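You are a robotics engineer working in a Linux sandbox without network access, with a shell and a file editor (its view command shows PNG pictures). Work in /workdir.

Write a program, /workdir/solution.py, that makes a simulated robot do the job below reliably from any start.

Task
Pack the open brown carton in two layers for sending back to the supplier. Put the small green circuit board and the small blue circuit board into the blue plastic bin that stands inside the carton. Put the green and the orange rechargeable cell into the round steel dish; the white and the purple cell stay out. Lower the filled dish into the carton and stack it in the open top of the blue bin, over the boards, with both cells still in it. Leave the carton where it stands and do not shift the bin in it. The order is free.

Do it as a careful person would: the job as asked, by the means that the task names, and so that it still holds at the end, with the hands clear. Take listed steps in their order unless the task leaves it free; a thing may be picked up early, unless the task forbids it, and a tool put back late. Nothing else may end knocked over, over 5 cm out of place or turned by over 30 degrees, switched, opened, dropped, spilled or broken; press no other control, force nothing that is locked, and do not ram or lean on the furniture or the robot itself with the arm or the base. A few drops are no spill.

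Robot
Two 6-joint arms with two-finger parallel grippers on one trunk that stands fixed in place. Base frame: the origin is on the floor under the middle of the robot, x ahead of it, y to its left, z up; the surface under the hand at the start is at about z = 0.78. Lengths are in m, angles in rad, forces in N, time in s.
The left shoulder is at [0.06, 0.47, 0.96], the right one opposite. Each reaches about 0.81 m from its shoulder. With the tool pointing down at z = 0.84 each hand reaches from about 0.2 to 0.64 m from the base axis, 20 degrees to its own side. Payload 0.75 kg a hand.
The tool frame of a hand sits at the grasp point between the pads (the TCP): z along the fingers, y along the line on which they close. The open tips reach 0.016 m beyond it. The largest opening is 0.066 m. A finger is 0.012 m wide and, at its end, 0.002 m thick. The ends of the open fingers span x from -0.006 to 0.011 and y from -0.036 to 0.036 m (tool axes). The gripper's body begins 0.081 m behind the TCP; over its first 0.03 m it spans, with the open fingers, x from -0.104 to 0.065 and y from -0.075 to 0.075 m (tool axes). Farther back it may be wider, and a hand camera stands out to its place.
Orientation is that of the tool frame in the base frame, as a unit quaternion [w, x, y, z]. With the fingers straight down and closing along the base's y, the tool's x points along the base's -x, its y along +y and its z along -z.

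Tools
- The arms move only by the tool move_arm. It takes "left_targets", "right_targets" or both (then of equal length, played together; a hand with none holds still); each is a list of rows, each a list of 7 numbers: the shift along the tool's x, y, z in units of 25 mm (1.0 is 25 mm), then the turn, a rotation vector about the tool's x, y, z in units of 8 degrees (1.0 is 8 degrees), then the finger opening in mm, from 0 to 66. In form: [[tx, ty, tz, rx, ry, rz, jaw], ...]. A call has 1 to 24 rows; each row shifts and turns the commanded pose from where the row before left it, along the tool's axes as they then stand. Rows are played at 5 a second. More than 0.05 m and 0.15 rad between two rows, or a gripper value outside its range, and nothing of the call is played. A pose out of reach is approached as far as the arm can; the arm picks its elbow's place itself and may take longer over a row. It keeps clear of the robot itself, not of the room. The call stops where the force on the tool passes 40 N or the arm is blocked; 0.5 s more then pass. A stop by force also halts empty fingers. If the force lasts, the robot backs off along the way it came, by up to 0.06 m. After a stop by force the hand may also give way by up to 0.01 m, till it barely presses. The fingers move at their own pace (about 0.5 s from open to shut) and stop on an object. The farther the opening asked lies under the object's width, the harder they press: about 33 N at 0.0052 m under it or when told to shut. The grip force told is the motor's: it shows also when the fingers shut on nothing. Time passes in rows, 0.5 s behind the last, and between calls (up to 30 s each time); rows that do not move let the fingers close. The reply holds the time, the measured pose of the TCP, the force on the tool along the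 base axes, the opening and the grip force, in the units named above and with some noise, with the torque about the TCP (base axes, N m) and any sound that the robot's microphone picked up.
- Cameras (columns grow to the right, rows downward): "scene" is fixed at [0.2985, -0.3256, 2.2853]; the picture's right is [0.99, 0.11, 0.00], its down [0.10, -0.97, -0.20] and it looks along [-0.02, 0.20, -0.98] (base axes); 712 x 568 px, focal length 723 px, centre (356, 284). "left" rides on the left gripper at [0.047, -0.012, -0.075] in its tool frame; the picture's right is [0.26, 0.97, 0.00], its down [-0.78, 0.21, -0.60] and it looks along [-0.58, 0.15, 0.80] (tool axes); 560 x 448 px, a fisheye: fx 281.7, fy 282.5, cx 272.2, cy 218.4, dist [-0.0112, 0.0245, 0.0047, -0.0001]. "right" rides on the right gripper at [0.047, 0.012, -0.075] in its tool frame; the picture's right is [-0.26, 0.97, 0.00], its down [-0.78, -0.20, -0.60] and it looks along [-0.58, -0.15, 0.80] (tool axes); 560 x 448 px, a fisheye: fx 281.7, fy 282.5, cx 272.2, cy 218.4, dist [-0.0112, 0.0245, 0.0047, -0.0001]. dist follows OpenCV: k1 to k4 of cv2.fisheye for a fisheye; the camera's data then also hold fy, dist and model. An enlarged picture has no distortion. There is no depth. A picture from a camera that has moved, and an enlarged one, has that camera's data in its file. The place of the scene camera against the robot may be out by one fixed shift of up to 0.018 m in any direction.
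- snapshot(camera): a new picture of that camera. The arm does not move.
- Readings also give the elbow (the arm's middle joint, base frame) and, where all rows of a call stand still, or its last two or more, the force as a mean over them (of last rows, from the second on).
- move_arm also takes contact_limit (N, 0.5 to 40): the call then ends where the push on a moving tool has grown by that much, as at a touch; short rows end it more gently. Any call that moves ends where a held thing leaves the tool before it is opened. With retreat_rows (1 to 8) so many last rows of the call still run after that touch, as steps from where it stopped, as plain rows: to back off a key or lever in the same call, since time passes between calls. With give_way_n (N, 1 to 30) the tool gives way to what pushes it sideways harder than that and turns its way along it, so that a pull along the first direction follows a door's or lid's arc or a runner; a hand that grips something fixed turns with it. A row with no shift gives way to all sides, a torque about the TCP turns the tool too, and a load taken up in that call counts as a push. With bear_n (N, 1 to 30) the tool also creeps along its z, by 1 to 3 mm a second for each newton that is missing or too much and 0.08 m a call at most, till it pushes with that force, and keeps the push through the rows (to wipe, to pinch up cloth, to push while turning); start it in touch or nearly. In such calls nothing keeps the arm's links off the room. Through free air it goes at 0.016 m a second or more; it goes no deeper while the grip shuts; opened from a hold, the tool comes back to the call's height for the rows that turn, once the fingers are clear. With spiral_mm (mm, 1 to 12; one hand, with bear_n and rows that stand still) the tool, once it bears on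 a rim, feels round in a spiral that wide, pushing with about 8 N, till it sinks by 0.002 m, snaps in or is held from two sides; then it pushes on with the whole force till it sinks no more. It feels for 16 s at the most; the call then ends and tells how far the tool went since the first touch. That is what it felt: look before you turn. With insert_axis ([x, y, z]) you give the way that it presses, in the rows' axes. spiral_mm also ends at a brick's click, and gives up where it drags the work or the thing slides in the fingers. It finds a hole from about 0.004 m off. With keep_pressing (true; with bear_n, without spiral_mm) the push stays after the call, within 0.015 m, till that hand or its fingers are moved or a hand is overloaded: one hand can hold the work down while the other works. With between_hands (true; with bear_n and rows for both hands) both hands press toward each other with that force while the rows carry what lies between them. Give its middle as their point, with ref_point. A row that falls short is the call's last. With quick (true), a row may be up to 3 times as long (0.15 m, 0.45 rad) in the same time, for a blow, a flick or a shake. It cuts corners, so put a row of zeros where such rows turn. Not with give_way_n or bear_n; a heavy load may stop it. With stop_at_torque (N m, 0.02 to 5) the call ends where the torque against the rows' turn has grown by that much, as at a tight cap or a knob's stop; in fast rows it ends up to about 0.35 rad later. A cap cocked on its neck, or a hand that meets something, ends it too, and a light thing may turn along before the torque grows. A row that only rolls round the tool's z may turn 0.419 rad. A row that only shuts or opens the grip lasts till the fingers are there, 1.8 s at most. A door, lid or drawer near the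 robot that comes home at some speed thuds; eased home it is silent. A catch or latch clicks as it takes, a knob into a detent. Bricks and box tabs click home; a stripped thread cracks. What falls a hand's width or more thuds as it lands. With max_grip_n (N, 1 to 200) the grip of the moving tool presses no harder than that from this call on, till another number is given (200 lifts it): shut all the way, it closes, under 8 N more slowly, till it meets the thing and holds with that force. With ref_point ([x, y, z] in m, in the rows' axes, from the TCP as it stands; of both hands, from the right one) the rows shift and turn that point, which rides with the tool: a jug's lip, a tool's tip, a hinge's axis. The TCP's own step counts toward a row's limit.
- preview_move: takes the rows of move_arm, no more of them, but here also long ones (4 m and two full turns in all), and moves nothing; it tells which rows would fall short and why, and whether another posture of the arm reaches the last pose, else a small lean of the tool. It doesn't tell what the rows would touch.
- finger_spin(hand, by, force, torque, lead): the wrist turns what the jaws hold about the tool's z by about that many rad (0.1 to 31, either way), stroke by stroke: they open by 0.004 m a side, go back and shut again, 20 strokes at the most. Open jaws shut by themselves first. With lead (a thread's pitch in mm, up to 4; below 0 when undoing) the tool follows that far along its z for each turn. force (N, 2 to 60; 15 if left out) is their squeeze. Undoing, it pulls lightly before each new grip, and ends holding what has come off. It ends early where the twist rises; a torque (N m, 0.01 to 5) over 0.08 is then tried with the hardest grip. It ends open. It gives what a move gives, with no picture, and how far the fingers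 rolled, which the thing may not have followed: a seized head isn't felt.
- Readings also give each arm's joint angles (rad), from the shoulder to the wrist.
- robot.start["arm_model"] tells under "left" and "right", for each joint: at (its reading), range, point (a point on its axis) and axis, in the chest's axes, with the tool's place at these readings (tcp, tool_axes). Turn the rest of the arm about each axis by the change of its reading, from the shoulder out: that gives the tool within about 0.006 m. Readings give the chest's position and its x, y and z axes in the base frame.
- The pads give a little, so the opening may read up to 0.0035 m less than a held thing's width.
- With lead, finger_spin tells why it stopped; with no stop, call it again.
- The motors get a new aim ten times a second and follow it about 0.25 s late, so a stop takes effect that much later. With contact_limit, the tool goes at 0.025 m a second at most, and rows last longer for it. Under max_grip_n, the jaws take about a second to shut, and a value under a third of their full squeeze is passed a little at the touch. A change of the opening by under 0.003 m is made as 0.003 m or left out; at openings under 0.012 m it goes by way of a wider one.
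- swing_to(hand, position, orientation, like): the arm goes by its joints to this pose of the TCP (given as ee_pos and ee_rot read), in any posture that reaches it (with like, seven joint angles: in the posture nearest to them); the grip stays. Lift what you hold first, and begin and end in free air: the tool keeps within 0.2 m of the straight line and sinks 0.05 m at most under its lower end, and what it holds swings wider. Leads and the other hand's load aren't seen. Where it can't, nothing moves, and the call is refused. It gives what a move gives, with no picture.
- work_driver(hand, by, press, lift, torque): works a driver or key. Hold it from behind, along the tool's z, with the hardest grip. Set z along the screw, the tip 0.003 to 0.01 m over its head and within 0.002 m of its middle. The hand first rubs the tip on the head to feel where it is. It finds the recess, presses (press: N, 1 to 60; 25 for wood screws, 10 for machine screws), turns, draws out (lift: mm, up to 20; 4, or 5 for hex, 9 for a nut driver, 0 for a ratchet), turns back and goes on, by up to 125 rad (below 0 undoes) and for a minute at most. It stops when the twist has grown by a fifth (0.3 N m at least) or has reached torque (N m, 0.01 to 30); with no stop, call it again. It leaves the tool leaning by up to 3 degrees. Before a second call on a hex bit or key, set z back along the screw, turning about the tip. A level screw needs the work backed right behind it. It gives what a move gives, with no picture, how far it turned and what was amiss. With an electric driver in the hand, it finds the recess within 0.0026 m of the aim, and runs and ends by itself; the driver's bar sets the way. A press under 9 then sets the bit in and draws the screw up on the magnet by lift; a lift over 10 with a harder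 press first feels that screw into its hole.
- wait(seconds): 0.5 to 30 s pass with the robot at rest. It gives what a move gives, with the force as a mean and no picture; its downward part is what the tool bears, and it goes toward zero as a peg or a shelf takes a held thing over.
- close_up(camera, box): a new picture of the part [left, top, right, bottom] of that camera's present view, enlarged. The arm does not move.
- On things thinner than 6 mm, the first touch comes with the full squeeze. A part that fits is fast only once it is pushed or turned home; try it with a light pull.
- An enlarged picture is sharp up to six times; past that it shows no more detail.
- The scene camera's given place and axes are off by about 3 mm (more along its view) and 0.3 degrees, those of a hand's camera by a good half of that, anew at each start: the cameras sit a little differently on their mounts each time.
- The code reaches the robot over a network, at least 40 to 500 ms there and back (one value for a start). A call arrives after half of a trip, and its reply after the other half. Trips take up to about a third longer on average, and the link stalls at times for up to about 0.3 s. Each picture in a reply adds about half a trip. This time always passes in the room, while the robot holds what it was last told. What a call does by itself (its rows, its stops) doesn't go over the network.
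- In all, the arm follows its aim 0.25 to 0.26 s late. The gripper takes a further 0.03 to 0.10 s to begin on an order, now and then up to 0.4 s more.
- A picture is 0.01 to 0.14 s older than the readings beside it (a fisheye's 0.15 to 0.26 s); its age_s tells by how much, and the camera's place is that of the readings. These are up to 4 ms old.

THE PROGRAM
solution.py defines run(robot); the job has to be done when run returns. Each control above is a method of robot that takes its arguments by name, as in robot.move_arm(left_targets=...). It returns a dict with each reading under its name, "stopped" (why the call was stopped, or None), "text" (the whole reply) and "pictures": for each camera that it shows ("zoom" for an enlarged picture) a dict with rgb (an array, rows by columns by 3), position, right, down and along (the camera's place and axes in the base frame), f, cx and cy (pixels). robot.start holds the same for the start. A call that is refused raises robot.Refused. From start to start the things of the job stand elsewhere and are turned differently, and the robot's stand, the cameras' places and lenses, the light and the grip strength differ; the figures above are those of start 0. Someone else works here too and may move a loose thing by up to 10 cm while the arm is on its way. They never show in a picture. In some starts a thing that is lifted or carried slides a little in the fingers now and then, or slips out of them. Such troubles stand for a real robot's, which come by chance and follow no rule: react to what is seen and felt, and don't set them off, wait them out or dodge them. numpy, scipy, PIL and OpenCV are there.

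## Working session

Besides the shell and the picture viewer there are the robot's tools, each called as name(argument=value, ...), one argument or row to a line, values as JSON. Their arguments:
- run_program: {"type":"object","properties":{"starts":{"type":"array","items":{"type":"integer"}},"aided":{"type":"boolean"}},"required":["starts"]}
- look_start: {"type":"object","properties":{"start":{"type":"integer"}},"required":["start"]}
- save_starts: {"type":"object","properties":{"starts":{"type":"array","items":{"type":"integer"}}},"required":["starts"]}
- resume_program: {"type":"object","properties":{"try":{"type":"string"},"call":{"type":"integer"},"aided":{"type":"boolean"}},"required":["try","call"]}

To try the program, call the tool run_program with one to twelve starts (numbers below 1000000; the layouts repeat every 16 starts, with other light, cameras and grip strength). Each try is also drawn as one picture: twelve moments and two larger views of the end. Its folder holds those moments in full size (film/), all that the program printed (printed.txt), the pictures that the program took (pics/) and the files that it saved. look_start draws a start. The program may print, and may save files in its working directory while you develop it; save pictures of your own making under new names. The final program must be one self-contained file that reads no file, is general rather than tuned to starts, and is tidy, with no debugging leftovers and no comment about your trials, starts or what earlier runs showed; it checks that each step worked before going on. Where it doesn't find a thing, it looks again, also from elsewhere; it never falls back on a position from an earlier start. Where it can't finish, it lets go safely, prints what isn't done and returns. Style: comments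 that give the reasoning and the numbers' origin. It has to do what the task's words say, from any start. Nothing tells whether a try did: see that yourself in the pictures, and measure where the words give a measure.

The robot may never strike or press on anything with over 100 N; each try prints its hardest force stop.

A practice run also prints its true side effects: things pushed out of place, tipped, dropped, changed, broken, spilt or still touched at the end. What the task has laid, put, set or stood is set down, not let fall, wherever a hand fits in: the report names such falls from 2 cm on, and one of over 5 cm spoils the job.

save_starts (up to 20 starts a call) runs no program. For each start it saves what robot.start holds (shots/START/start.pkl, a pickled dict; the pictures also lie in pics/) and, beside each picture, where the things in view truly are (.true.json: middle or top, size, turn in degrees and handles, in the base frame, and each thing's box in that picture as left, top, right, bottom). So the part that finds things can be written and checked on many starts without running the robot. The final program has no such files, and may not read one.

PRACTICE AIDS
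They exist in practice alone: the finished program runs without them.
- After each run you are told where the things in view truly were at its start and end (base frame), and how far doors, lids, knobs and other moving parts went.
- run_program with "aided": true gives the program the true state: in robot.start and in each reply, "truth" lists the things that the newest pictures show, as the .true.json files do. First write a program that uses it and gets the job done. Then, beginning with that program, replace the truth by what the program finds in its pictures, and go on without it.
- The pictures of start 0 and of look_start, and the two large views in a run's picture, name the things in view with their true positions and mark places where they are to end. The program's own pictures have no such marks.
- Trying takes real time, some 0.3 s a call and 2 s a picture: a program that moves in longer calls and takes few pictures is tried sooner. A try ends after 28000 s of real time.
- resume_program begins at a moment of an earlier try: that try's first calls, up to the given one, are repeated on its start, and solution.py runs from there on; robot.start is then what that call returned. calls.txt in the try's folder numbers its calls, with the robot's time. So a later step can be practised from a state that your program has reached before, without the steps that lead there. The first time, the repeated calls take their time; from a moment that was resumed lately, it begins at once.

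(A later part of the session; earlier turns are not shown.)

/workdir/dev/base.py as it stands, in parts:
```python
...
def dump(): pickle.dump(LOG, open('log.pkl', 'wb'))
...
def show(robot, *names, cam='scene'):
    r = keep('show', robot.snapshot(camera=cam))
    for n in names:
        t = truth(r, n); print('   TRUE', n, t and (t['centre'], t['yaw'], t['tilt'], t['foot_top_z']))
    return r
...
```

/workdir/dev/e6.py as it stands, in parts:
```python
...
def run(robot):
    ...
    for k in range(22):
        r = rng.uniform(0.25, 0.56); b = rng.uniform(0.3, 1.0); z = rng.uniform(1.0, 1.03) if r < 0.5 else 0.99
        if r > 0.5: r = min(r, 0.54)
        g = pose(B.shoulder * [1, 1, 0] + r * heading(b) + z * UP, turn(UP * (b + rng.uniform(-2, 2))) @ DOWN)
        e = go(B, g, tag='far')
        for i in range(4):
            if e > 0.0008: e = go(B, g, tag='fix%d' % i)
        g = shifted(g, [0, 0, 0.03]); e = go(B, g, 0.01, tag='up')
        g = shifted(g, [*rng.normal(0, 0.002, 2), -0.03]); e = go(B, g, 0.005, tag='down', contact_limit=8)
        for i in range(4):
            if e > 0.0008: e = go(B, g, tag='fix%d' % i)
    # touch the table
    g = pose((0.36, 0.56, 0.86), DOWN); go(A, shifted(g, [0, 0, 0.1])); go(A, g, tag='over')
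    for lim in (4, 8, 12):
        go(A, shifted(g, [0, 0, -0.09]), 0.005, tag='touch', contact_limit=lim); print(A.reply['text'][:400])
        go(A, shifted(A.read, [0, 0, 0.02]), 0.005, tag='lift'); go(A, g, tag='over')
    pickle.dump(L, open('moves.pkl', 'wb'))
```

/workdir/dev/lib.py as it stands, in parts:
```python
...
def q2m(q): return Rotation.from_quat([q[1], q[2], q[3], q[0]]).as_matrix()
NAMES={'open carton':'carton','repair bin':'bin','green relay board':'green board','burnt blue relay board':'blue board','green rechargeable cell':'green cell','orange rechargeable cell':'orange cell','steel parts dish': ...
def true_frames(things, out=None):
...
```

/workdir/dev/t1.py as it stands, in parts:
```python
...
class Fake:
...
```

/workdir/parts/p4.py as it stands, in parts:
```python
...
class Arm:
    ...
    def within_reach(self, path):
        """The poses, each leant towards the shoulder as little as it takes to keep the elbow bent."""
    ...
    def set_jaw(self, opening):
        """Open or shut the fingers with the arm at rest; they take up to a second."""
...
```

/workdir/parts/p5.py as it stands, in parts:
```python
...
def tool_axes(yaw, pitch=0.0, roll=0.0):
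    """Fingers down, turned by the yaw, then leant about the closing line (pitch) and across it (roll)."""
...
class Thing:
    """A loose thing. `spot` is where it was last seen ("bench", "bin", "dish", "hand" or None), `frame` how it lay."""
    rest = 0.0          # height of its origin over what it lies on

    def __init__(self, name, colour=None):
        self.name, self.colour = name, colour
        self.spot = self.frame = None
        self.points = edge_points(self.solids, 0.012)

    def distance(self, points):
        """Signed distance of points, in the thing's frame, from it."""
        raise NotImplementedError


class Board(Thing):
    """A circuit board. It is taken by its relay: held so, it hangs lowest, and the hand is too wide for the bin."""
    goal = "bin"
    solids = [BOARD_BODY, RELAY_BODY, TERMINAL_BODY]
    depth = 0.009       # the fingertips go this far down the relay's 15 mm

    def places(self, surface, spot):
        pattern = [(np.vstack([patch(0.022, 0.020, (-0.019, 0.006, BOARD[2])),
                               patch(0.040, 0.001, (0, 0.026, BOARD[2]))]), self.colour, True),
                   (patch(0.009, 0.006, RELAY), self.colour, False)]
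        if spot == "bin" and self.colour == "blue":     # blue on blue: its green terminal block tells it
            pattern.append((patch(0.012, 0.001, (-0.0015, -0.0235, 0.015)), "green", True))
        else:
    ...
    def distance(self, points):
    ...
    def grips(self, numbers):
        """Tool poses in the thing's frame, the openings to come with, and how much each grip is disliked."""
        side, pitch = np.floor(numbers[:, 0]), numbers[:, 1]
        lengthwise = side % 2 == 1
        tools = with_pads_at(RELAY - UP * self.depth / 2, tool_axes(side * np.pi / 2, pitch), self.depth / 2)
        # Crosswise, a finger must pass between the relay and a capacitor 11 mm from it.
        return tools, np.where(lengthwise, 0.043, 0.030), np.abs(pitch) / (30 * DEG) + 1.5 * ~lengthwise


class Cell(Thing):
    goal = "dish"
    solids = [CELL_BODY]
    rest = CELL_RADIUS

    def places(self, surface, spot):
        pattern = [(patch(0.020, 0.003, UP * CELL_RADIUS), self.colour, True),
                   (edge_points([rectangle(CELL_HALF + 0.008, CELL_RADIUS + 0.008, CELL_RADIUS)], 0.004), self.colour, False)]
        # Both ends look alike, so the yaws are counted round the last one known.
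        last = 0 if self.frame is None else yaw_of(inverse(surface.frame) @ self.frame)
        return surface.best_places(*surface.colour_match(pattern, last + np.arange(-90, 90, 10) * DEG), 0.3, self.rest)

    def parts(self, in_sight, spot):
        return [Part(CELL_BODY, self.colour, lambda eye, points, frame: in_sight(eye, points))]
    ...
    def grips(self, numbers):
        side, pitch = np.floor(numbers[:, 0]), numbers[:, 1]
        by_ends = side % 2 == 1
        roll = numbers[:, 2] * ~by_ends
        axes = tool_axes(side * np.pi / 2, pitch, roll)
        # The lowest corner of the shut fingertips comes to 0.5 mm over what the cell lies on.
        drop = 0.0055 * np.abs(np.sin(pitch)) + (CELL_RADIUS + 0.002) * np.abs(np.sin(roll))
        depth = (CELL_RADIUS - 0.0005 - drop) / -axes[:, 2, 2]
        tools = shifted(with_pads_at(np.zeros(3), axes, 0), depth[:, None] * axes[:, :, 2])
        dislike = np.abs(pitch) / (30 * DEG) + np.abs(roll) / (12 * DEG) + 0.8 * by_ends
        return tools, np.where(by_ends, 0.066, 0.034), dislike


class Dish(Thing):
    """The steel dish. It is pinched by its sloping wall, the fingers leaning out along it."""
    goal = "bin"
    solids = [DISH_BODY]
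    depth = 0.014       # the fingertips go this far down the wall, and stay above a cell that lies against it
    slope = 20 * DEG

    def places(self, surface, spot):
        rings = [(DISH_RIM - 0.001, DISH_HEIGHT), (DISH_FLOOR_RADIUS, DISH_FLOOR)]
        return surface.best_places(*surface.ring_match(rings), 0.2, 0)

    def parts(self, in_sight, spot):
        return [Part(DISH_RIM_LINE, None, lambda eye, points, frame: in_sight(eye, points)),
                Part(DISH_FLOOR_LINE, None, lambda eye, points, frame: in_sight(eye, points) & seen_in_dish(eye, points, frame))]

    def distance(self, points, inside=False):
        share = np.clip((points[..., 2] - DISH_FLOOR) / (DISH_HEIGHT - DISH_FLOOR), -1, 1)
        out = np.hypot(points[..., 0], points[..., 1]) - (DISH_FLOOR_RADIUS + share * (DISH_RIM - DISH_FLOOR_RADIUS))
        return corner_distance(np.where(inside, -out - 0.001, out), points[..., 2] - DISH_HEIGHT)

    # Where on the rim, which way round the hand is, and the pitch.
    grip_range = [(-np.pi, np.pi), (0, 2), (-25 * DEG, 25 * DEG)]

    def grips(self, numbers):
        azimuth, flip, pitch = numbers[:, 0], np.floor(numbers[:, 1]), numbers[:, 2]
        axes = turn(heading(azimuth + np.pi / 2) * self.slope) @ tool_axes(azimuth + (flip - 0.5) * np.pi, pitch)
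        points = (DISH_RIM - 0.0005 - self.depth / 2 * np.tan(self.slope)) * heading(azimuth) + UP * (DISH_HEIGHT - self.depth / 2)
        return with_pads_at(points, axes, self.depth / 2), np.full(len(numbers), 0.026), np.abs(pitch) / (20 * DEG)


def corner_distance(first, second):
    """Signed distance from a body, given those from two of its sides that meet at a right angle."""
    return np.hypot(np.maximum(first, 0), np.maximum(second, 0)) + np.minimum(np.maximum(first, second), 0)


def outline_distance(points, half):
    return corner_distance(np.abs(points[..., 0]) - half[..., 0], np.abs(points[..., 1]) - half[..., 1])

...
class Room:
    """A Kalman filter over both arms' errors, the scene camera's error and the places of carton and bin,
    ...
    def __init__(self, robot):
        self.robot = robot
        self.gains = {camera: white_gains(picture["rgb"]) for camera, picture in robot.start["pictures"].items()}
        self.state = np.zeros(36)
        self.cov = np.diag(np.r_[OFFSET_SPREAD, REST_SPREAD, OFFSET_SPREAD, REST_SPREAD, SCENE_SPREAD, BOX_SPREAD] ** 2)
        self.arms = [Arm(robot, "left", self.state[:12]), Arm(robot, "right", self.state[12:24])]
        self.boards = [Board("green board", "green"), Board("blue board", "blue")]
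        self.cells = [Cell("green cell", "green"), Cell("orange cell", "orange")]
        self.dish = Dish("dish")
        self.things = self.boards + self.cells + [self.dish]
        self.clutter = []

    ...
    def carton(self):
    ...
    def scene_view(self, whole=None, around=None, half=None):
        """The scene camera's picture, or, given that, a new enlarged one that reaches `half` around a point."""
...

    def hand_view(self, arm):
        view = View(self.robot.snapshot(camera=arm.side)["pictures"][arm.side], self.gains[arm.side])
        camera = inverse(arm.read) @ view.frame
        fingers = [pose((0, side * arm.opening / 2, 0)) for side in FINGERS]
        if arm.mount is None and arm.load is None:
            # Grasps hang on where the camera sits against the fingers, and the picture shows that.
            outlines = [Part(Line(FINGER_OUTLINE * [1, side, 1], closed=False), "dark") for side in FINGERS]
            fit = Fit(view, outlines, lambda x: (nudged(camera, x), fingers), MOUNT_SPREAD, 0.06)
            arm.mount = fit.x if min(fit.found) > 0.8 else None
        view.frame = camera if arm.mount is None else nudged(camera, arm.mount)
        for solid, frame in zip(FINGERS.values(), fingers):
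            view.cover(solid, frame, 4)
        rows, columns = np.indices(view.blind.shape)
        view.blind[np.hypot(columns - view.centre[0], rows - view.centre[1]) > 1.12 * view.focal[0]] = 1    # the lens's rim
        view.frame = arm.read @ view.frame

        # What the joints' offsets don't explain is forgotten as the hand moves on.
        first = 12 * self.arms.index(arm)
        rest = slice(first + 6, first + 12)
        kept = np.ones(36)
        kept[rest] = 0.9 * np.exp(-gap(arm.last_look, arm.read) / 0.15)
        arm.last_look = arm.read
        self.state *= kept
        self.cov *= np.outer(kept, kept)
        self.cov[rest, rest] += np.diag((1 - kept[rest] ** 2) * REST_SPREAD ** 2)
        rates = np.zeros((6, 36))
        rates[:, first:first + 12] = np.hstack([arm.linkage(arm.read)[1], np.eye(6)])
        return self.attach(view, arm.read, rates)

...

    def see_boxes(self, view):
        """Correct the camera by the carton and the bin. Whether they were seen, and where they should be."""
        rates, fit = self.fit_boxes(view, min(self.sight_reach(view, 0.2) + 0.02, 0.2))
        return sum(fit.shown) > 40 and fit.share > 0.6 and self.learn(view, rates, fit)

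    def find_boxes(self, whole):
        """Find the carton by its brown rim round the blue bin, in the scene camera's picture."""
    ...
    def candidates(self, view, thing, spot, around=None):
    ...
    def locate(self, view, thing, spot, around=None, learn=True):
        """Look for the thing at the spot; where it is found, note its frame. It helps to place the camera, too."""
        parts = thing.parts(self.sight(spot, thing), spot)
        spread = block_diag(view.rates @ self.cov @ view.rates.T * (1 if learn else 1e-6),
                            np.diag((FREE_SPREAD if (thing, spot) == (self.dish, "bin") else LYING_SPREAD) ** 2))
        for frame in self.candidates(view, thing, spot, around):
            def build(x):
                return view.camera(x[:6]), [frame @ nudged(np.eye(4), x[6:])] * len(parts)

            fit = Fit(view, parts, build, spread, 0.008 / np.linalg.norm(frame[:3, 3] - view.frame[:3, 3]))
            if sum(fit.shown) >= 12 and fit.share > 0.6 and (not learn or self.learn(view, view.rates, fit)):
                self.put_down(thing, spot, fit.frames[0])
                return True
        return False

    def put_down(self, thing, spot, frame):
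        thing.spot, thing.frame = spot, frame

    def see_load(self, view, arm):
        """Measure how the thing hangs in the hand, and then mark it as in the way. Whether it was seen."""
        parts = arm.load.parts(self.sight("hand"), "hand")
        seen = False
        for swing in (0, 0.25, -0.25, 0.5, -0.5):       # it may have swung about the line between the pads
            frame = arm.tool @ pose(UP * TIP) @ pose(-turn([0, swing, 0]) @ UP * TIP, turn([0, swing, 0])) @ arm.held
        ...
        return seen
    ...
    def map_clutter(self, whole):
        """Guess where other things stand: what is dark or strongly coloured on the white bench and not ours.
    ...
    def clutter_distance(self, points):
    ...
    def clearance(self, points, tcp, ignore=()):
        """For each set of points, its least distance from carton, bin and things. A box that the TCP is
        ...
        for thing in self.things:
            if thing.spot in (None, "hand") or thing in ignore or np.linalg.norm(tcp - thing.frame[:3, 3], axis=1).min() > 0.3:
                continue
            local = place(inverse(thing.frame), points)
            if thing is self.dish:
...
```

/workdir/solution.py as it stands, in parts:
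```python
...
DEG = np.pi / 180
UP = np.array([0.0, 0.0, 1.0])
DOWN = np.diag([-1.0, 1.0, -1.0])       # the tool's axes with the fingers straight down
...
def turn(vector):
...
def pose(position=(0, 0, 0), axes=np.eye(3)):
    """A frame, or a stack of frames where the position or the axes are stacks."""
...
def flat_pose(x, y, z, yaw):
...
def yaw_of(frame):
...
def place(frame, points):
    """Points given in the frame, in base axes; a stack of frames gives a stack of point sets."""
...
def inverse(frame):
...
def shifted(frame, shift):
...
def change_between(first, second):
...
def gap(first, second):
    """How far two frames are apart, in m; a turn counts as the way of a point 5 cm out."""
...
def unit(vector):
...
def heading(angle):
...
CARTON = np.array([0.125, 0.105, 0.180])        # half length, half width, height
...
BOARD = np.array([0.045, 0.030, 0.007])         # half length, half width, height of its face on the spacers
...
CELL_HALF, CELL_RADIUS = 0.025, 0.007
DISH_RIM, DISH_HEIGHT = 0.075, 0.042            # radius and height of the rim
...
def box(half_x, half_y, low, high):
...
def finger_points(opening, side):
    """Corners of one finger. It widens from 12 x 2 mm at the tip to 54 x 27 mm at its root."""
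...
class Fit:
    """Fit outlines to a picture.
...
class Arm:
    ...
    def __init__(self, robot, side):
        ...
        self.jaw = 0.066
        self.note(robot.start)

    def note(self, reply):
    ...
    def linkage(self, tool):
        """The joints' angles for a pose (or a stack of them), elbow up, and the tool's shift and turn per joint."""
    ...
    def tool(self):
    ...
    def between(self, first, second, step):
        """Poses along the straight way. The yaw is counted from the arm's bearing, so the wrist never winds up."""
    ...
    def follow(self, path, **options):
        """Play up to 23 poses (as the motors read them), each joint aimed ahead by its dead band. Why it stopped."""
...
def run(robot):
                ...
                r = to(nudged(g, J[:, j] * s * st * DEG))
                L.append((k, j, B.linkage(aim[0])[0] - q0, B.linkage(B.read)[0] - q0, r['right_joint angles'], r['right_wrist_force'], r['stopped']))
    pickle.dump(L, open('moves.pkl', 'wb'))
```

```bash
cd /workdir; python - <<'E'
s=open('parts/p5.py').read()
s=s.replace('''    def distance(self, points):
        """Signed distance of points, in the thing's frame, from it."""
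        raise NotImplementedError

''','')
s=s.replace('''    """A loose thing. `spot` is where it was last seen ("bench", "bin", "dish", "hand" or None), `frame` how it lay."""
    rest = 0.0          # height of its origin over what it lies on
''','''    """A loose thing. `spot` is where it was last seen ("bench", "bin", "dish", "hand" or None), `frame` how it lay.

    Each kind tells how to find it (places, parts), its signed distance from points in its frame, and how to
    take and leave it: grips and rests turn rows of numbers, within grip_range and rest_range, into poses
    and a measure of how much each is disliked, so that a search can weigh them against the room for the hand.
    """
    rest = 0.0          # height of its origin over what it lies on
    slide = 0.0         # for this last stretch the fingers come and go along their own axis, not straight down
''')
s=s.replace('''        return tools, np.where(lengthwise, 0.043, 0.030), np.abs(pitch) / (30 * DEG) + 1.5 * ~lengthwise
''','''        # From side 1 the board reaches towards the bin's end, which leaves most room for the other one.
        dislike = np.abs(pitch) / (30 * DEG) + 1.5 * ~lengthwise + 0.5 * (side == 3)
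        return tools, np.where(lengthwise, 0.043, 0.030), dislike

    # x, y and yaw in the bin, the tilts about the bin's axes, and the height left to fall. The hand's rail
    # is wider than the bin and would stop on its rim 15 mm early; tilted, one end of the rail dips into
    # the bin and the board's far end comes down on the floor.
    rest_range = [(-0.075, 0.075), (-0.03, 0.03), (-np.pi, np.pi), (-16 * DEG, 16 * DEG), (-8 * DEG, 8 * DEG), (0, 0.015)]

    def rests(self, numbers):
        x, y, yaw, about_x, about_y, fall = numbers.T
        axes = turn(np.c_[about_x, about_y, 0 * x]) @ turn(yaw[:, None] * UP)
        feet = (axes @ box(*BOARD[:2] - 0.004, 0, 0).T)[:, 2].min(1)
        dislike = (about_x / (14 * DEG)) ** 2 + (about_y / (8 * DEG)) ** 2 + fall / 0.0015 - np.abs(x) / 0.02
        return pose(np.c_[x, y, fall - feet], axes), dislike
''')
s=s.replace('''        return tools, np.where(by_ends, 0.066, 0.034), dislike
''','''        return tools, np.where(by_ends, 0.066, 0.034), dislike

    rest_range = [(-0.035, 0.035), (-0.035, 0.035), (-np.pi, np.pi)]    # x, y and yaw on the dish's floor

    def rests(self, numbers):
        x, y, yaw = numbers.T
        return pose(np.c_[x, y, 0 * x + CELL_RADIUS + 0.001], turn(yaw[:, None] * UP)), np.hypot(x, y) / 0.03
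''')
s=s.replace('''    slope = 20 * DEG
''','''    slope = 20 * DEG
    slide = 0.025
''')
s=s.replace('''np.full(len(numbers), 0.026), np.abs(pitch) / (20 * DEG)
''','''np.full(len(numbers), 0.026), np.abs(pitch) / (20 * DEG)

    rest_range = [(-0.012, 0.012), (-np.pi, np.pi), (-5 * DEG, 5 * DEG), (-5 * DEG, 5 * DEG)]     # x, yaw and tilts in the bin

    def rests(self, numbers):
        x, yaw, about_x, about_y = numbers.T
        axes = turn(np.c_[about_x, about_y, 0 * x]) @ turn(yaw[:, None] * UP)
        rim = np.c_[x, 0 * x, DISH_HEIGHT + 0.001 + DISH_RIM * np.abs(about_x)]     # the lower side just meets the bin
        return pose(rim - DISH_HEIGHT * axes[:, :, 2], axes), (x / 0.012) ** 2 + (about_x ** 2 + about_y ** 2) / (3 * DEG) ** 2
''')
s=s.replace('''    def put_down(self, thing, spot, frame):
        thing.spot, thing.frame = spot, frame
''','''    def note(self, thing, spot, frame):
        for cell in self.cells:
            if thing is self.dish and cell.spot == "dish":
                cell.frame = frame @ inverse(thing.frame) @ cell.frame
        thing.spot, thing.frame = spot, frame
''').replace('self.put_down(','self.note(')
s=s.replace('''            if thing.spot in (None, "hand") or thing in ignore or np.linalg.norm(tcp - thing.frame[:3, 3], axis=1).min() > 0.3:
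                continue
''','''            carried = "hand" in (thing.spot, self.dish.spot if thing.spot == "dish" else None)
            if carried or thing.spot is None or thing in ignore or np.linalg.norm(tcp - thing.frame[:3, 3], axis=1).min() > 0.25:
                continue
''')
open('parts/p5.py','w').write(s)
E
cat > parts/p6.py <<'E'


# ---------------------------------------------------------------- plans

class Setback(Exception):
    """A step did not work out; the job goes on from a fresh look at everything."""


def cheapest(cost, ranges):
    """The row of numbers within the ranges that costs least: the best of many tries, each bettered in ever smaller steps."""
    low, high = np.array(ranges, float).T
    random = np.random.default_rng(0)
    tries = random.uniform(low, high, (250 * len(low), len(low)))
    costs = cost(tries)
    keep = np.argsort(costs)[:20]
    best, least = tries[keep], costs[keep]
    for step in np.geomspace(0.15, 0.01, 4 * len(low)):
        steps = random.normal(0, step, (len(best), 10, len(low))) * (random.random((len(best), 10, len(low))) < 0.6)
        tries = np.clip(best[:, None] + steps * (high - low), low, high - 1e-9)
        costs = cost(tries.reshape(-1, len(low))).reshape(len(best), -1)
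        better = costs.min(1) < least
        best[better], least[better] = tries[better, costs.argmin(1)[better]], costs.min(1)[better]
        keep = np.argsort(least)[:max(5, len(best) - 1)]
        best, least = best[keep], least[keep]
    return best[:1]


class Planner:
    """Chooses grasps, places and ways that leave the hand the most room."""

    def __init__(self, room):
        self.room = room

    def clearances(self, arm, tools, openings, ignore=()):
        """For each pose, the distance of hand and load from what is known, and from the guessed clutter."""
        room, tcp = self.room, tools[:, :3, 3]
        body = place(tools, HAND_POINTS)
        points = np.concatenate([body, place(tools, finger_points(openings))], 1)
        known = np.minimum(room.clearance(points, tcp, ignore), body[..., 2].min(1) - BENCH)
        if arm.load is not None:
            load = place(tools @ arm.held, arm.load.points)
            known = np.minimum(known, room.clearance(load, tcp, ("bin",) if arm.load is room.dish else ()))
            points = np.concatenate([points, load], 1)
        return known, room.clutter_distance(points[:, ::3])

    def pose_cost(self, arm, tools, openings, ignore=()):
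        """About 1 for a clearance of 9 mm, which is three times the error with which a hand gets to a pose."""
        known, guessed = self.clearances(arm, tools, openings, ignore)
        strain = arm.strain(tools)
        return ((np.maximum(0.015 - known, 0) / 0.006) ** 2 + np.clip((0.01 - guessed) / 0.015, 0, 1.5)
                + (np.maximum(strain + 0.2, 0) / 0.2) ** 2 + 20 * (strain > 0) + 0.1 * np.abs(arm.linkage(tools)[0][:, 5]))

    def check(self, arm, tool, opening, ignore, what):
        if self.clearances(arm, tool[None], opening, ignore)[0][0] < 0.002 or arm.strain(tool) > 0:
            raise Setback(f"the {arm.side} hand has no room or reach to {what}")

    def grasp(self, arm, thing):
        """The best tool pose in the thing's frame, and the opening to come with."""
        def cost(numbers):
            grips, openings, dislike = thing.grips(numbers)
            return dislike + self.pose_cost(arm, thing.frame @ grips, openings, [thing])

        grips, openings, _ = thing.grips(cheapest(cost, thing.grip_range))
        self.check(arm, thing.frame @ grips[0], openings[0], [thing], f"take the {thing.name}")
        return grips[0], openings[0]

    def rest(self, arm, spot, opening):
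        """The best pose for the load in the frame of what it is to rest on."""
        thing, support = arm.load, self.room.support(spot, arm.load)[0]

        def cost(numbers):
            rests, dislike = thing.rests(numbers)
            return dislike + self.pose_cost(arm, support @ rests @ inverse(arm.held), opening)

        rest = thing.rests(cheapest(cost, thing.rest_range))[0][0]
        self.check(arm, support @ rest @ inverse(arm.held), opening, (), f"set the {thing.name} down")
        return rest

    def way(self, arm, goal, step, ignore=()):
        """Poses that lead to the goal: straight, or up, across and down, no higher than is needed to keep clear."""
        start, options = arm.tool, []
        for height in BENCH + np.array([0, 0.08, 0.12, 0.16, 0.20, 0.23, 0.25, 0.27]):
            stops = [start] + [shifted(end, UP * max(height - end[2, 3], 0)) for end in (start, goal)] + [goal]
            legs = [arm.between(first, second, 0.01) for first, second in zip(stops, stops[1:]) if gap(first, second) > 1e-6]
            path = arm.within_reach(np.concatenate([start[None]] + legs))
            known, guessed = self.clearances(arm, path, arm.jaw, ignore)
            tight = min(known[0], known[-1], 0.008) - 0.003 - known.min()
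            cost = (np.maximum(0.02 - known, 0) ** 2 + 0.3 * np.clip(0.02 - guessed, 0, 0.02) ** 2).sum() + 2e-5 * len(path)
            options.append((max(tight, 0), cost, len(options), stops))
        tight, _, _, stops = min(options)
        if tight > 0.002:
            raise Setback(f"the {arm.side} hand has no clear way")
        legs = [arm.between(first, second, step) for first, second in zip(stops, stops[1:]) if gap(first, second) > 1e-6]
        return arm.within_reach(np.concatenate(legs or [goal[None]]))
E
cat > parts/p7.py <<'E'


# ---------------------------------------------------------------- the job

class Job:
    def __init__(self, robot):
        self.room = Room(robot)
        self.planner = Planner(self.room)
        self.calibrated = set()

    # ------------ moving

    def go(self, arm, path, gently=False):
        """Follow the path. Gently, it ends at a push of 20 N: friction alone shifts the reading by up to 15."""
        stopped = arm.follow(path, **({"contact_limit": 20} if gently else {}))
        if arm.load is not None and arm.opening < 0.5 * arm.width:
            thing, arm.load = arm.load, None
            thing.spot = None
            raise Setback(f"the {thing.name} slipped out of the fingers")
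        return stopped

    def pace(self, arm):
        """The length of a row; five are played a second. The dish goes slowly, since its cells roll."""
        return 0.03 if arm.load is None else 0.012 if arm.load is self.room.dish else 0.02

    def settle(self, arm, goal, tolerance):
        """The soft joints leave the tool a little off its goal: correct that by the readings."""
        for _ in range(4):
            if gap(arm.tool, goal) < tolerance or self.go(arm, arm.between(arm.tool, goal, 0.01)):
                return

    def travel(self, arm, goal, gently=False, ignore=()):
        for _ in range(3):      # a stop may be no more than friction: only one that recurs is an obstacle
            if not self.go(arm, self.planner.way(arm, goal, self.pace(arm), ignore), gently):
                return
        raise Setback(f"the {arm.side} hand is blocked")

    def park_pose(self, arm):
        """High and beyond its shoulder, where the arm hides nothing of the job from the scene camera."""
        return pose(arm.shoulder + [0.19, 0.09 * np.sign(arm.shoulder[1]), 0.12], DOWN)

    def park(self, arm):
        if gap(arm.tool, self.park_pose(arm)) > 0.05:
            self.travel(arm, self.park_pose(arm))

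    @staticmethod
    def above(arm, goal, height, slide=0.0):
        """The pose that far short of the goal: back along the fingers by up to `slide`, the rest straight up."""
        back = min(height, slide)
        return arm.within_reach(shifted(goal, (height - back) * UP - back * goal[:3, 2])[None])[0]

    # ------------ looking

    def look(self, arm, things=()):
        """Take a picture with the hand's camera, and bring up to date the hand's place, its load and the things."""
        room = self.room
        view = room.hand_view(arm)
        view.load_seen = arm.load is not None and room.see_load(view, arm)
        view.boxes_seen = room.see_boxes(view)
        view.seen = [thing for thing in things if room.locate(view, thing, thing.spot, thing.frame[:3, 3])]
        return view

    def calibrate(self, arm):
        """Look at the carton from three postures: that tells the joints' offsets, and ties the hand to the scene camera."""
        towards = unit((self.room.carton[:3, 3] - arm.shoulder) * [1, 1, 0])
        bearing, seen = np.arctan2(towards[1], towards[0]), 0
        for aside, back, pitch in ((0.0, 0.22, 0.0), (-0.7, 0.20, 0.25), (0.7, 0.18, -0.15), (0.3, 0.15, 0.0), (-0.3, 0.15, 0.1)):
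            position = self.room.carton[:3, 3] - back * heading(bearing + aside) + UP * (CARTON[2] + 0.08)
            self.travel(arm, self.above(arm, pose(position, tool_axes(bearing + aside, pitch)), 0))
            seen += self.look(arm).boxes_seen
            if seen == 3:
                break
        if seen < 2:
            raise Setback(f"the {arm.side} hand's camera does not make out the carton")
        self.calibrated.add(arm)

    def find(self, whole, thing):
        """Search the scene camera's picture for the thing, and make sure on an enlarged one."""
        room = self.room
        spots = ["dish", "bench"] if thing in room.cells and room.dish.spot else ["bench"]
        for spot in spots:
            for frame in room.candidates(whole, thing, spot):
                if room.locate(room.scene_view(whole, frame[:3, 3], 0.11), thing, spot, frame[:3, 3], learn=False):
                    return True
        return False

    def survey(self):
        room = self.room
        whole = room.scene_view()
        if not room.clutter and not room.find_boxes(whole):
            raise Setback("the carton is not to be seen")
        for thing in room.things[::-1]:
            if thing.spot != "bin" and not self.find(whole, thing):
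                thing.spot = None
        room.map_clutter(whole)

    # ------------ taking and leaving

    def approach(self, arm, plan, look, heights, slide=0.0, ignore=()):
        """Close in on a pose by stages, with a look at each. plan() gives a function that tells the pose by what
        was last seen; if that has moved much, someone has moved the thing or the load has slid, and it is planned anew."""
        aim, stage = None, 0
        for _ in range(12):
            if aim is None:
                aim = plan()
                planned, stage = aim(), 0
            goal = self.above(arm, aim(), heights[stage], slide)
            self.travel(arm, goal, gently=stage > 0, ignore=ignore if stage > 0 else ())
            last = stage == len(heights) - 1
            if last:
                self.settle(arm, goal, 0.002)
            look(stage)
            if gap(planned, aim()) > 0.015:
                aim = None
            elif not last:
                stage += 1
            elif gap(arm.tool, self.above(arm, aim(), heights[stage], slide)) < 0.004:
                return aim()
        raise Setback(f"the {arm.side} hand does not get to its place")

    def lower(self, arm, goal):
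        """The last stretch; gives how far the tool stays from the goal."""
        self.go(arm, arm.between(arm.tool, goal, 0.005), gently=True)
        self.settle(arm, goal, 0.0018)
        return gap(arm.tool, goal)

    def take(self, arm, thing):
        room = self.room
        others = [room.dish] if thing.spot == "dish" else []
        inside = [cell for cell in room.cells if thing is room.dish and cell.spot == "dish"]

        def plan():
            grip, arm.jaw = self.planner.grasp(arm, thing)
            return lambda: thing.frame @ grip

        def look(stage):
            if thing not in self.look(arm, others + [thing] + inside).seen:
                raise Setback(f"the {thing.name} is not where it was")

        goal = self.approach(arm, plan, look, (0.09, 0.03), thing.slide, [thing])
        if self.lower(arm, goal) > 0.005:
            raise Setback(f"the fingers do not get down to the {thing.name}")
        arm.set_jaw(0)
        if arm.opening < thing.least_width:
            raise Setback(f"the fingers missed the {thing.name}")
        arm.load, arm.held, arm.width = thing, inverse(arm.tool) @ thing.frame, arm.opening
        thing.spot = "hand"
        self.go(arm, arm.between(arm.tool, self.above(arm, arm.tool, 0.03), 0.005))
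        if not self.look(arm).load_seen:
            raise Setback(f"the {thing.name} does not hang in the hand as it should")

    def leave(self, arm, spot):
        room, thing = self.room, arm.load
        opening = min(arm.width + 0.011, 0.066)

        def plan():
            rest = self.planner.rest(arm, spot, opening)
            return lambda: room.support(spot, thing)[0] @ rest @ inverse(arm.held)

        def look(stage):
            there = [room.dish] + [cell for cell in room.cells if cell.spot == "dish"] if spot == "dish" else []
            view = self.look(arm, there)
            if stage == 0 and not (room.dish in view.seen if spot == "dish" else view.boxes_seen):
                raise Setback(f"the {spot} is not where it was")

        over_carton = room.carton[2, 3] + CARTON[2] + 0.025 - room.support(spot, thing)[0][2, 3]
        heights = (0.08, 0.025) if spot == "dish" else (over_carton, 0.025) if thing is room.dish else (over_carton, 0.09, 0.025)
        goal = self.approach(arm, plan, look, heights)
        if self.lower(arm, goal) > 0.008:
            raise Setback(f"the {thing.name} does not get down to its place")
        self.let_go(arm, spot, opening)
        self.travel(arm, self.above(arm, goal, 0.09 if spot == "dish" or thing is room.dish else 0.12, thing.slide))
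        if thing not in self.look(arm, [room.dish, thing] if spot == "dish" else [thing]).seen:
            raise Setback(f"the {thing.name} is not seen in the {spot}")

    def let_go(self, arm, spot, opening):
        thing, arm.load = arm.load, None
        self.room.note(thing, spot, arm.tool @ arm.held)
        arm.set_jaw(opening)
        self.go(arm, arm.between(arm.tool, self.above(arm, arm.tool, 0.03, thing.slide), 0.005))

    def pack(self):
        room = self.room
        for arm in room.arms:
            arm.follow(arm.between(arm.tool, self.park_pose(arm), 0.03))
        for _ in range(12):
            try:
                self.survey()
                thing = next((thing for thing in room.things if thing.spot != thing.goal), None)
                if thing is None:
                    return
                if thing.spot is None:
                    raise Setback(f"the {thing.name} is not to be seen")
                arm = min(room.arms, key=lambda arm: np.linalg.norm(arm.shoulder - thing.frame[:3, 3]))
                if arm not in self.calibrated:
                    self.calibrate(arm)
                    self.find(room.scene_view(), thing)
                self.take(arm, thing)
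                self.leave(arm, thing.goal)
                self.park(arm)
            except Setback as setback:
                print("Setback:", setback)
                return


def run(robot):
    Job(robot).pack()
E
python - <<'E'
s=open('/workdir/parts/p5.py').read()
s=s.replace('''    depth = 0.009 ''','''    least_width = 0.015
    depth = 0.009 ''').replace('''    rest = CELL_RADIUS
''','''    rest = CELL_RADIUS
    least_width = 0.009
''').replace('''    depth = 0.014 ''','''    least_width = 0.0012
    depth = 0.014 ''')
open('/workdir/parts/p5.py','w').write(s)
E
cat > dev/hook.py <<'E'


# ======== development hook (never part of the final file)
import pickle as _pk, builtins as _b, traceback as _tb, time as _time
np.set_printoptions(precision=1, suppress=True, linewidth=200)
_f = open('log.txt', 'w'); _LOG = []; _S = {'clock': 0, 'truth': {}, 'n': 0}
def log(*a): _b.print('%5.1f #%d' % (_S['clock'], _S['n']), *a, file=_f, flush=True)
def print(*a): _b.print(*a); log('PRINT', *a)
_NAMES = {'open carton': 'carton', 'repair bin': 'bin', 'green relay board': 'green board', 'burnt blue relay board': 'blue board', 'green rechargeable cell': 'green cell', 'orange rechargeable cell': 'orange cell', 'steel parts dish': 'dish'}
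class _Rec:
    def __init__(s, robot): s._r = robot; s.start = robot.start; s.Refused = robot.Refused; _LOG.append(('start', {}, robot.start)); s._t(robot.start)
    def _t(s, r):
        for t in r.get('truth') or []:
            if t['name'] in _NAMES: _S['truth'][_NAMES[t['name']]] = t
    def __getattr__(s, name):
        def call(**k):
            r = getattr(s._r, name)(**k); _S['n'] += 1; _LOG.append((name, k, r)); _S['clock'] = r.get('clock', _S['clock']); s._t(r)
            if r.get('stopped'): log('STOPPED', r['stopped'][:150])
            return r
        return call
def _true(name):
    t = _S['truth'].get(name); return '' if t is None else 'true %s yaw %s tilt %s z %s' % (np.array(t['centre']) * 1000, t['yaw'], t['tilt'], t['foot_top_z'])
def _fr(f): return '%s yaw %.0f tilt %.1f' % (f[:3, 3] * 1000, yaw_of(f) / DEG, np.arccos(min(1, abs(f[2, 2]))) / DEG)
_fits = []
_fi = Fit.__init__
def _fit(s, *a, **k): _fi(s, *a, **k); _fits.append('%d:%.2f' % (sum(s.shown), s.share))
Fit.__init__ = _fit
def _wrap(cls, name, after):
    old = getattr(cls, name)
    def new(s, *a, **k):
        _fits.clear(); t = _time.process_time(); r = old(s, *a, **k); after(s, r, _time.process_time() - t, *a, **k); return r
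    setattr(cls, name, new)
_wrap(Room, 'locate', lambda s, r, t, v, th, spot, *a, **k: log('  locate', th.name, spot, r, _fits, _fr(th.frame) if r else '', _true(th.name)))
_wrap(Room, 'see_boxes', lambda s, r, t, v: log('  boxes', r, _fits, s.state[30:] * [1000, 1000, 1 / DEG, 1000, 1000, 1 / DEG]))
_wrap(Room, 'see_load', lambda s, r, t, v, arm: log('  load', r, _fits, 'held', arm.held[:3, 3] * 1000, _fr(arm.tool @ arm.held), _true(arm.load.name)))
_wrap(Room, 'hand_view', lambda s, r, t, arm: log('look', arm.side, _fr(arm.tool), 'open %.1f' % (arm.opening * 1000), 'off', arm.errors[:6] / DEG, _fits and arm.mount is not None and arm.mount[:3] * 1000))
_wrap(Planner, 'check', lambda s, r, t, arm, tool, op, ig, what: log('plan', what, _fr(tool), 'open %.0f' % (op * 1000), 'clear', np.ravel(s.clearances(arm, tool[None], op, ig)) * 1000, 'strain %.2f' % arm.strain(tool)))
_wrap(Job, 'lower', lambda s, r, t, arm, goal: log('lowered', change_between(goal, arm.tool)[:3] * 1000, _LOG[-1][2].get(arm.side + '_wrist_force')))
_wrap(Arm, 'set_jaw', lambda s, r, t, op: log('jaw', op, s.opening))
_run = run
def run(robot):
    try: _run(_Rec(robot))
    except Exception: log(_tb.format_exc()); raise
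    finally:
        for n, k, r in _LOG:
            for p in r.get('pictures', {}).values(): p['rgb'] = cv2.imencode('.png', p['rgb'])[1]
        _pk.dump(_LOG, open('log.pkl', 'wb'))
E
cat > dev/mk.sh <<'E'
#!/bin/bash
cd /workdir; cat parts/p[0-9]*.py > solution.py; [ "$1" = final ] || cat dev/hook.py $1 >> solution.py; python -m py_compile solution.py; wc -l solution.py
E
chmod +x dev/mk.sh; dev/mk.sh
cat > dev/t2.py <<'E'
exec(open('/workdir/dev/t1.py').read().split("if __name__")[0])
def fr(f): return '%s yaw %.0f lean %.0f'%(f[:3,3]*1000,yaw_of(f[:3,:3]@DOWN)/DEG,np.arccos(min(1,abs(f[2,2])))/DEG)
def setup(st):
    S=pickle.load(open(f'/workdir/shots/{st}/start.pkl','rb')); T={}
    for c in ('scene','left','right'): true_frames(json.load(open(f'/workdir/shots/{st}/pics/000_{c}.true.json'))['things'],T)
    job=Job(Fake(S)); room=job.room; b=T['bin']; room.state[30:]=[b[0,3],b[1,3]+.001,DEG,b[0,3],b[1,3],4*DEG]
    for t in room.things: t.spot,t.frame='bench',T[t.name]
    room.clutter=[(0.01,np.ones((5,5)))]
    return job
def play(job,verbose=True):
    room=job.room; P=job.planner
    for t in room.things:
        arm=room.arms[t not in room.boards]; arm.read=job.park_pose(arm); t0=time.time()
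        def way(goal,ig=()):
            p=P.way(arm,goal,0.01,ig); arm.read=p[-1]; return '%.0f@%.0f'%(P.clearances(arm,p,arm.jaw,ig)[0].min()*1000,p[:,2,3].max()*1000)
        try:
            grip,arm.jaw=P.grasp(arm,t); g=t.frame@grip; out=[t.name,fr(g),'op %.0f c %.0f s %.2f'%(arm.jaw*1000,P.clearances(arm,g[None],arm.jaw,[t])[0][0]*1000,arm.strain(g))]
            out+=[way(job.above(arm,g,.09,t.slide)),way(job.above(arm,g,.03,t.slide),[t])]
            arm.load,arm.held,arm.width=t,inverse(grip),{'b':.025,'c':.05 if arm.jaw>.06 else .014,'d':.003}[t.name.split()[-1][0]]; t.spot='hand'; arm.jaw=arm.width
            sup=room.support(t.goal,t)[0]; rest=P.rest(arm,t.goal,arm.width+.011); g=sup@rest@grip
            out+=['|',fr(g),'c %.0f s %.2f'%(P.clearances(arm,g[None],arm.width+.011)[0][0]*1000,arm.strain(g)),'rest',rest[:3,3]*1000,'%.0f'%(np.arccos(rest[2,2])/DEG)]
            top=0.08 if t.goal=='dish' else .985-sup[2,3]
            out+=[way(job.above(arm,g,top)),way(job.above(arm,g,.025))]
            room.note(t,t.goal,sup@flat_pose(*rest[:2,3],t.rest,yaw_of(rest))); arm.load=None
        except Setback as e: out=['FAIL',t.name,e]; arm.load=None
        if verbose or out[0]=='FAIL': print('  ',*out,'%.1fs'%(time.time()-t0))
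if __name__=='__main__':
    for st in map(int,sys.argv[1:]): print(st); play(setup(st))
E
python dev/t2.py 0 13 14 15
```

```text
1398 solution.py
0
   green board [337.2 361.  809. ] yaw 86 lean 0 op 43 c 52 s -0.32 81@1075 62@889 | [308.3 -27.2 834.6] yaw -40 lean 14 c 9 s -0.47 rest [-29.8  -5.1  11.9] 14 24@1032 11@1022 0.8s
   blue board [355.6 256.2 809. ] yaw 66 lean 0 op 43 c 82 s -0.42 81@1075 82@889 | [379.1  32.1 832. ] yaw -176 lean 15 c 6 s -0.08 rest [60.2 15.5 12.4] 15 29@1029 8@1019 0.8s
   green cell [ 428.8 -318.2  796.5] yaw 108 lean 0 op 34 c 40 s -0.45 78@1075 51@877 | [ 274.1 -310.5  811.5] yaw 38 lean 0 c 37 s -0.29 rest [-0. -0.  8.] 0 18@892 48@882 0.6s
   orange cell [ 442.1 -440.4  796.5] yaw -59 lean 0 op 34 c 82 s -0.42 78@1074 102@877 | [ 251.6 -283.4  811.5] yaw 38 lean 0 c 10 s -0.29 rest [-27.9 -21.6   8. ] 0 17@892 25@882 0.6s
   dish [ 289.2 -385.9  823.5] yaw 11 lean 20 op 26 c 42 s -0.20 72@1073 62@902 | [287.3 -46.4 924.2] yaw -55 lean 18 c 10 s -0.59 rest [ 5.5 -1.4  3.6] 3 20@1035 25@1026 0.8s
13
   green board [277.6 382.5 809. ] yaw -5 lean 0 op 43 c 80 s -0.17 81@1073 89@889 | [308.3  73.9 832.8] yaw -38 lean 13 c 9 s -0.44 rest [-30.7  -2.9  10.6] 13 23@1030 12@1020 0.8s
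   blue board [414.1 375.6 809. ] yaw -22 lean 0 op 43 c 93 s -0.43 81@1074 93@889 | [377.5 130.7 833.5] yaw -175 lean 14 c 6 s -0.55 rest [58.5 13.9 14. ] 14 18@1030 9@1021 0.8s
   green cell [427.3 -47.5 795.6] yaw -95 lean 26 op 66 c 14 s -0.34 22@1077 14@876 | [ 333.3 -226.6  810.6] yaw 40 lean 26 c 13 s -0.58 rest [-1.2  1.2  8. ] 0 16@891 35@881 0.8s
   orange cell [ 458.8 -254.4  796.5] yaw -20 lean 0 op 34 c 32 s -0.57 67@1075 41@877 | [ 351.3 -205.2  811.5] yaw 131 lean 0 c 11 s -0.48 rest [ 23.2 -25.6   8. ] 0 28@892 26@882 0.6s
   dish [ 252.9 -229.2  823.5] yaw 92 lean 20 op 26 c 36 s -0.20 72@1076 57@903 | [282.7  60.  924.2] yaw 125 lean 18 c 10 s -0.33 rest [ 5.3 -1.4  3.6] 3 18@1035 26@1026 0.8s
14
   green board [367.4 346.4 809. ] yaw -15 lean 0 op 43 c 93 s -0.37 81@1074 107@889 | [378.3 -27.9 831.8] yaw -175 lean 13 c 6 s -0.30 rest [ 29.8 -14.6  10.3] 13 18@1029 8@1019 1.0s
   blue board [396.3 202.  809. ] yaw 113 lean 0 op 43 c 27 s -0.15 28@1076 27@889 | [314.3 -31.5 832. ] yaw 4 lean 13 c 6 s -0.45 rest [-41.8 -13.1  10.3] 13 24@1029 10@1020 0.9s
   green cell [ 419.4 -169.2  796.4] yaw -104 lean 14 op 34 c 15 s -0.33 18@1076 15@876 | [ 288.3 -202.6  811.4] yaw 12 lean 14 c 15 s -0.67 rest [-0. -0.  8.] 0 15@900 15@882 0.9s
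   orange cell [ 386.  -350.8  796.5] yaw 3 lean 0 op 34 c 57 s -0.35 78@1074 68@877 | [ 293.4 -237.6  811.5] yaw 12 lean 0 c 10 s -0.37 rest [34.6  6.9  8. ] 0 28@892 25@882 0.7s
   dish [ 286.9 -279.   823.5] yaw 1 lean 20 op 26 c 15 s -0.20 72@1075 42@902 | [287.1 -46.4 924. ] yaw -55 lean 18 c 10 s -0.59 rest [ 5.  -1.2  3.3] 3 22@1035 27@1025 0.9s
15
   green board [294.5 344.6 809. ] yaw 85 lean 0 op 43 c 69 s -0.28 74@1074 73@889 | [308.3  73.9 832.8] yaw -38 lean 13 c 9 s -0.44 rest [-30.7  -2.9  10.6] 13 24@1030 12@1020 0.9s
   FAIL blue board the left hand has no room or reach to set the blue board down 0.7s
   green cell [411.5 -59.4 795.9] yaw -109 lean 22 op 34 c 15 s -0.26 21@1076 15@876 | [ 265.3 -168.5  810.9] yaw 56 lean 22 c 24 s -0.63 rest [-0.  0.  8.] 0 14@891 24@882 0.8s
   orange cell [ 390.6 -174.8  796.5] yaw 127 lean 0 op 34 c 14 s -0.55 62@1076 29@877 | [ 292.8 -191.   811.5] yaw 56 lean 0 c 10 s -0.43 rest [ 27.  -22.8   8. ] nan 16@892 25@882 0.7s
   dish [ 187.7 -191.4  823.5] yaw 106 lean 20 op 26 c 34 s -0.20 72@1076 56@902 | [283.   60.4 924.4] yaw 124 lean 17 c 10 s -0.32 rest [ 5.6 -1.4  3.6] 3 17@1035 25@1026 0.8s/workdir/dev/t2.py:21: RuntimeWarning: invalid value encountered in arccos
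  out+=['|',fr(g),'c %.0f s %.2f'%(P.clearances(arm,g[None],arm.width+.011)[0][0]*1000,arm.strain(g)),'rest',rest[:3,3]*1000,'%.0f'%(np.arccos(rest[2,2])/DEG)]
```

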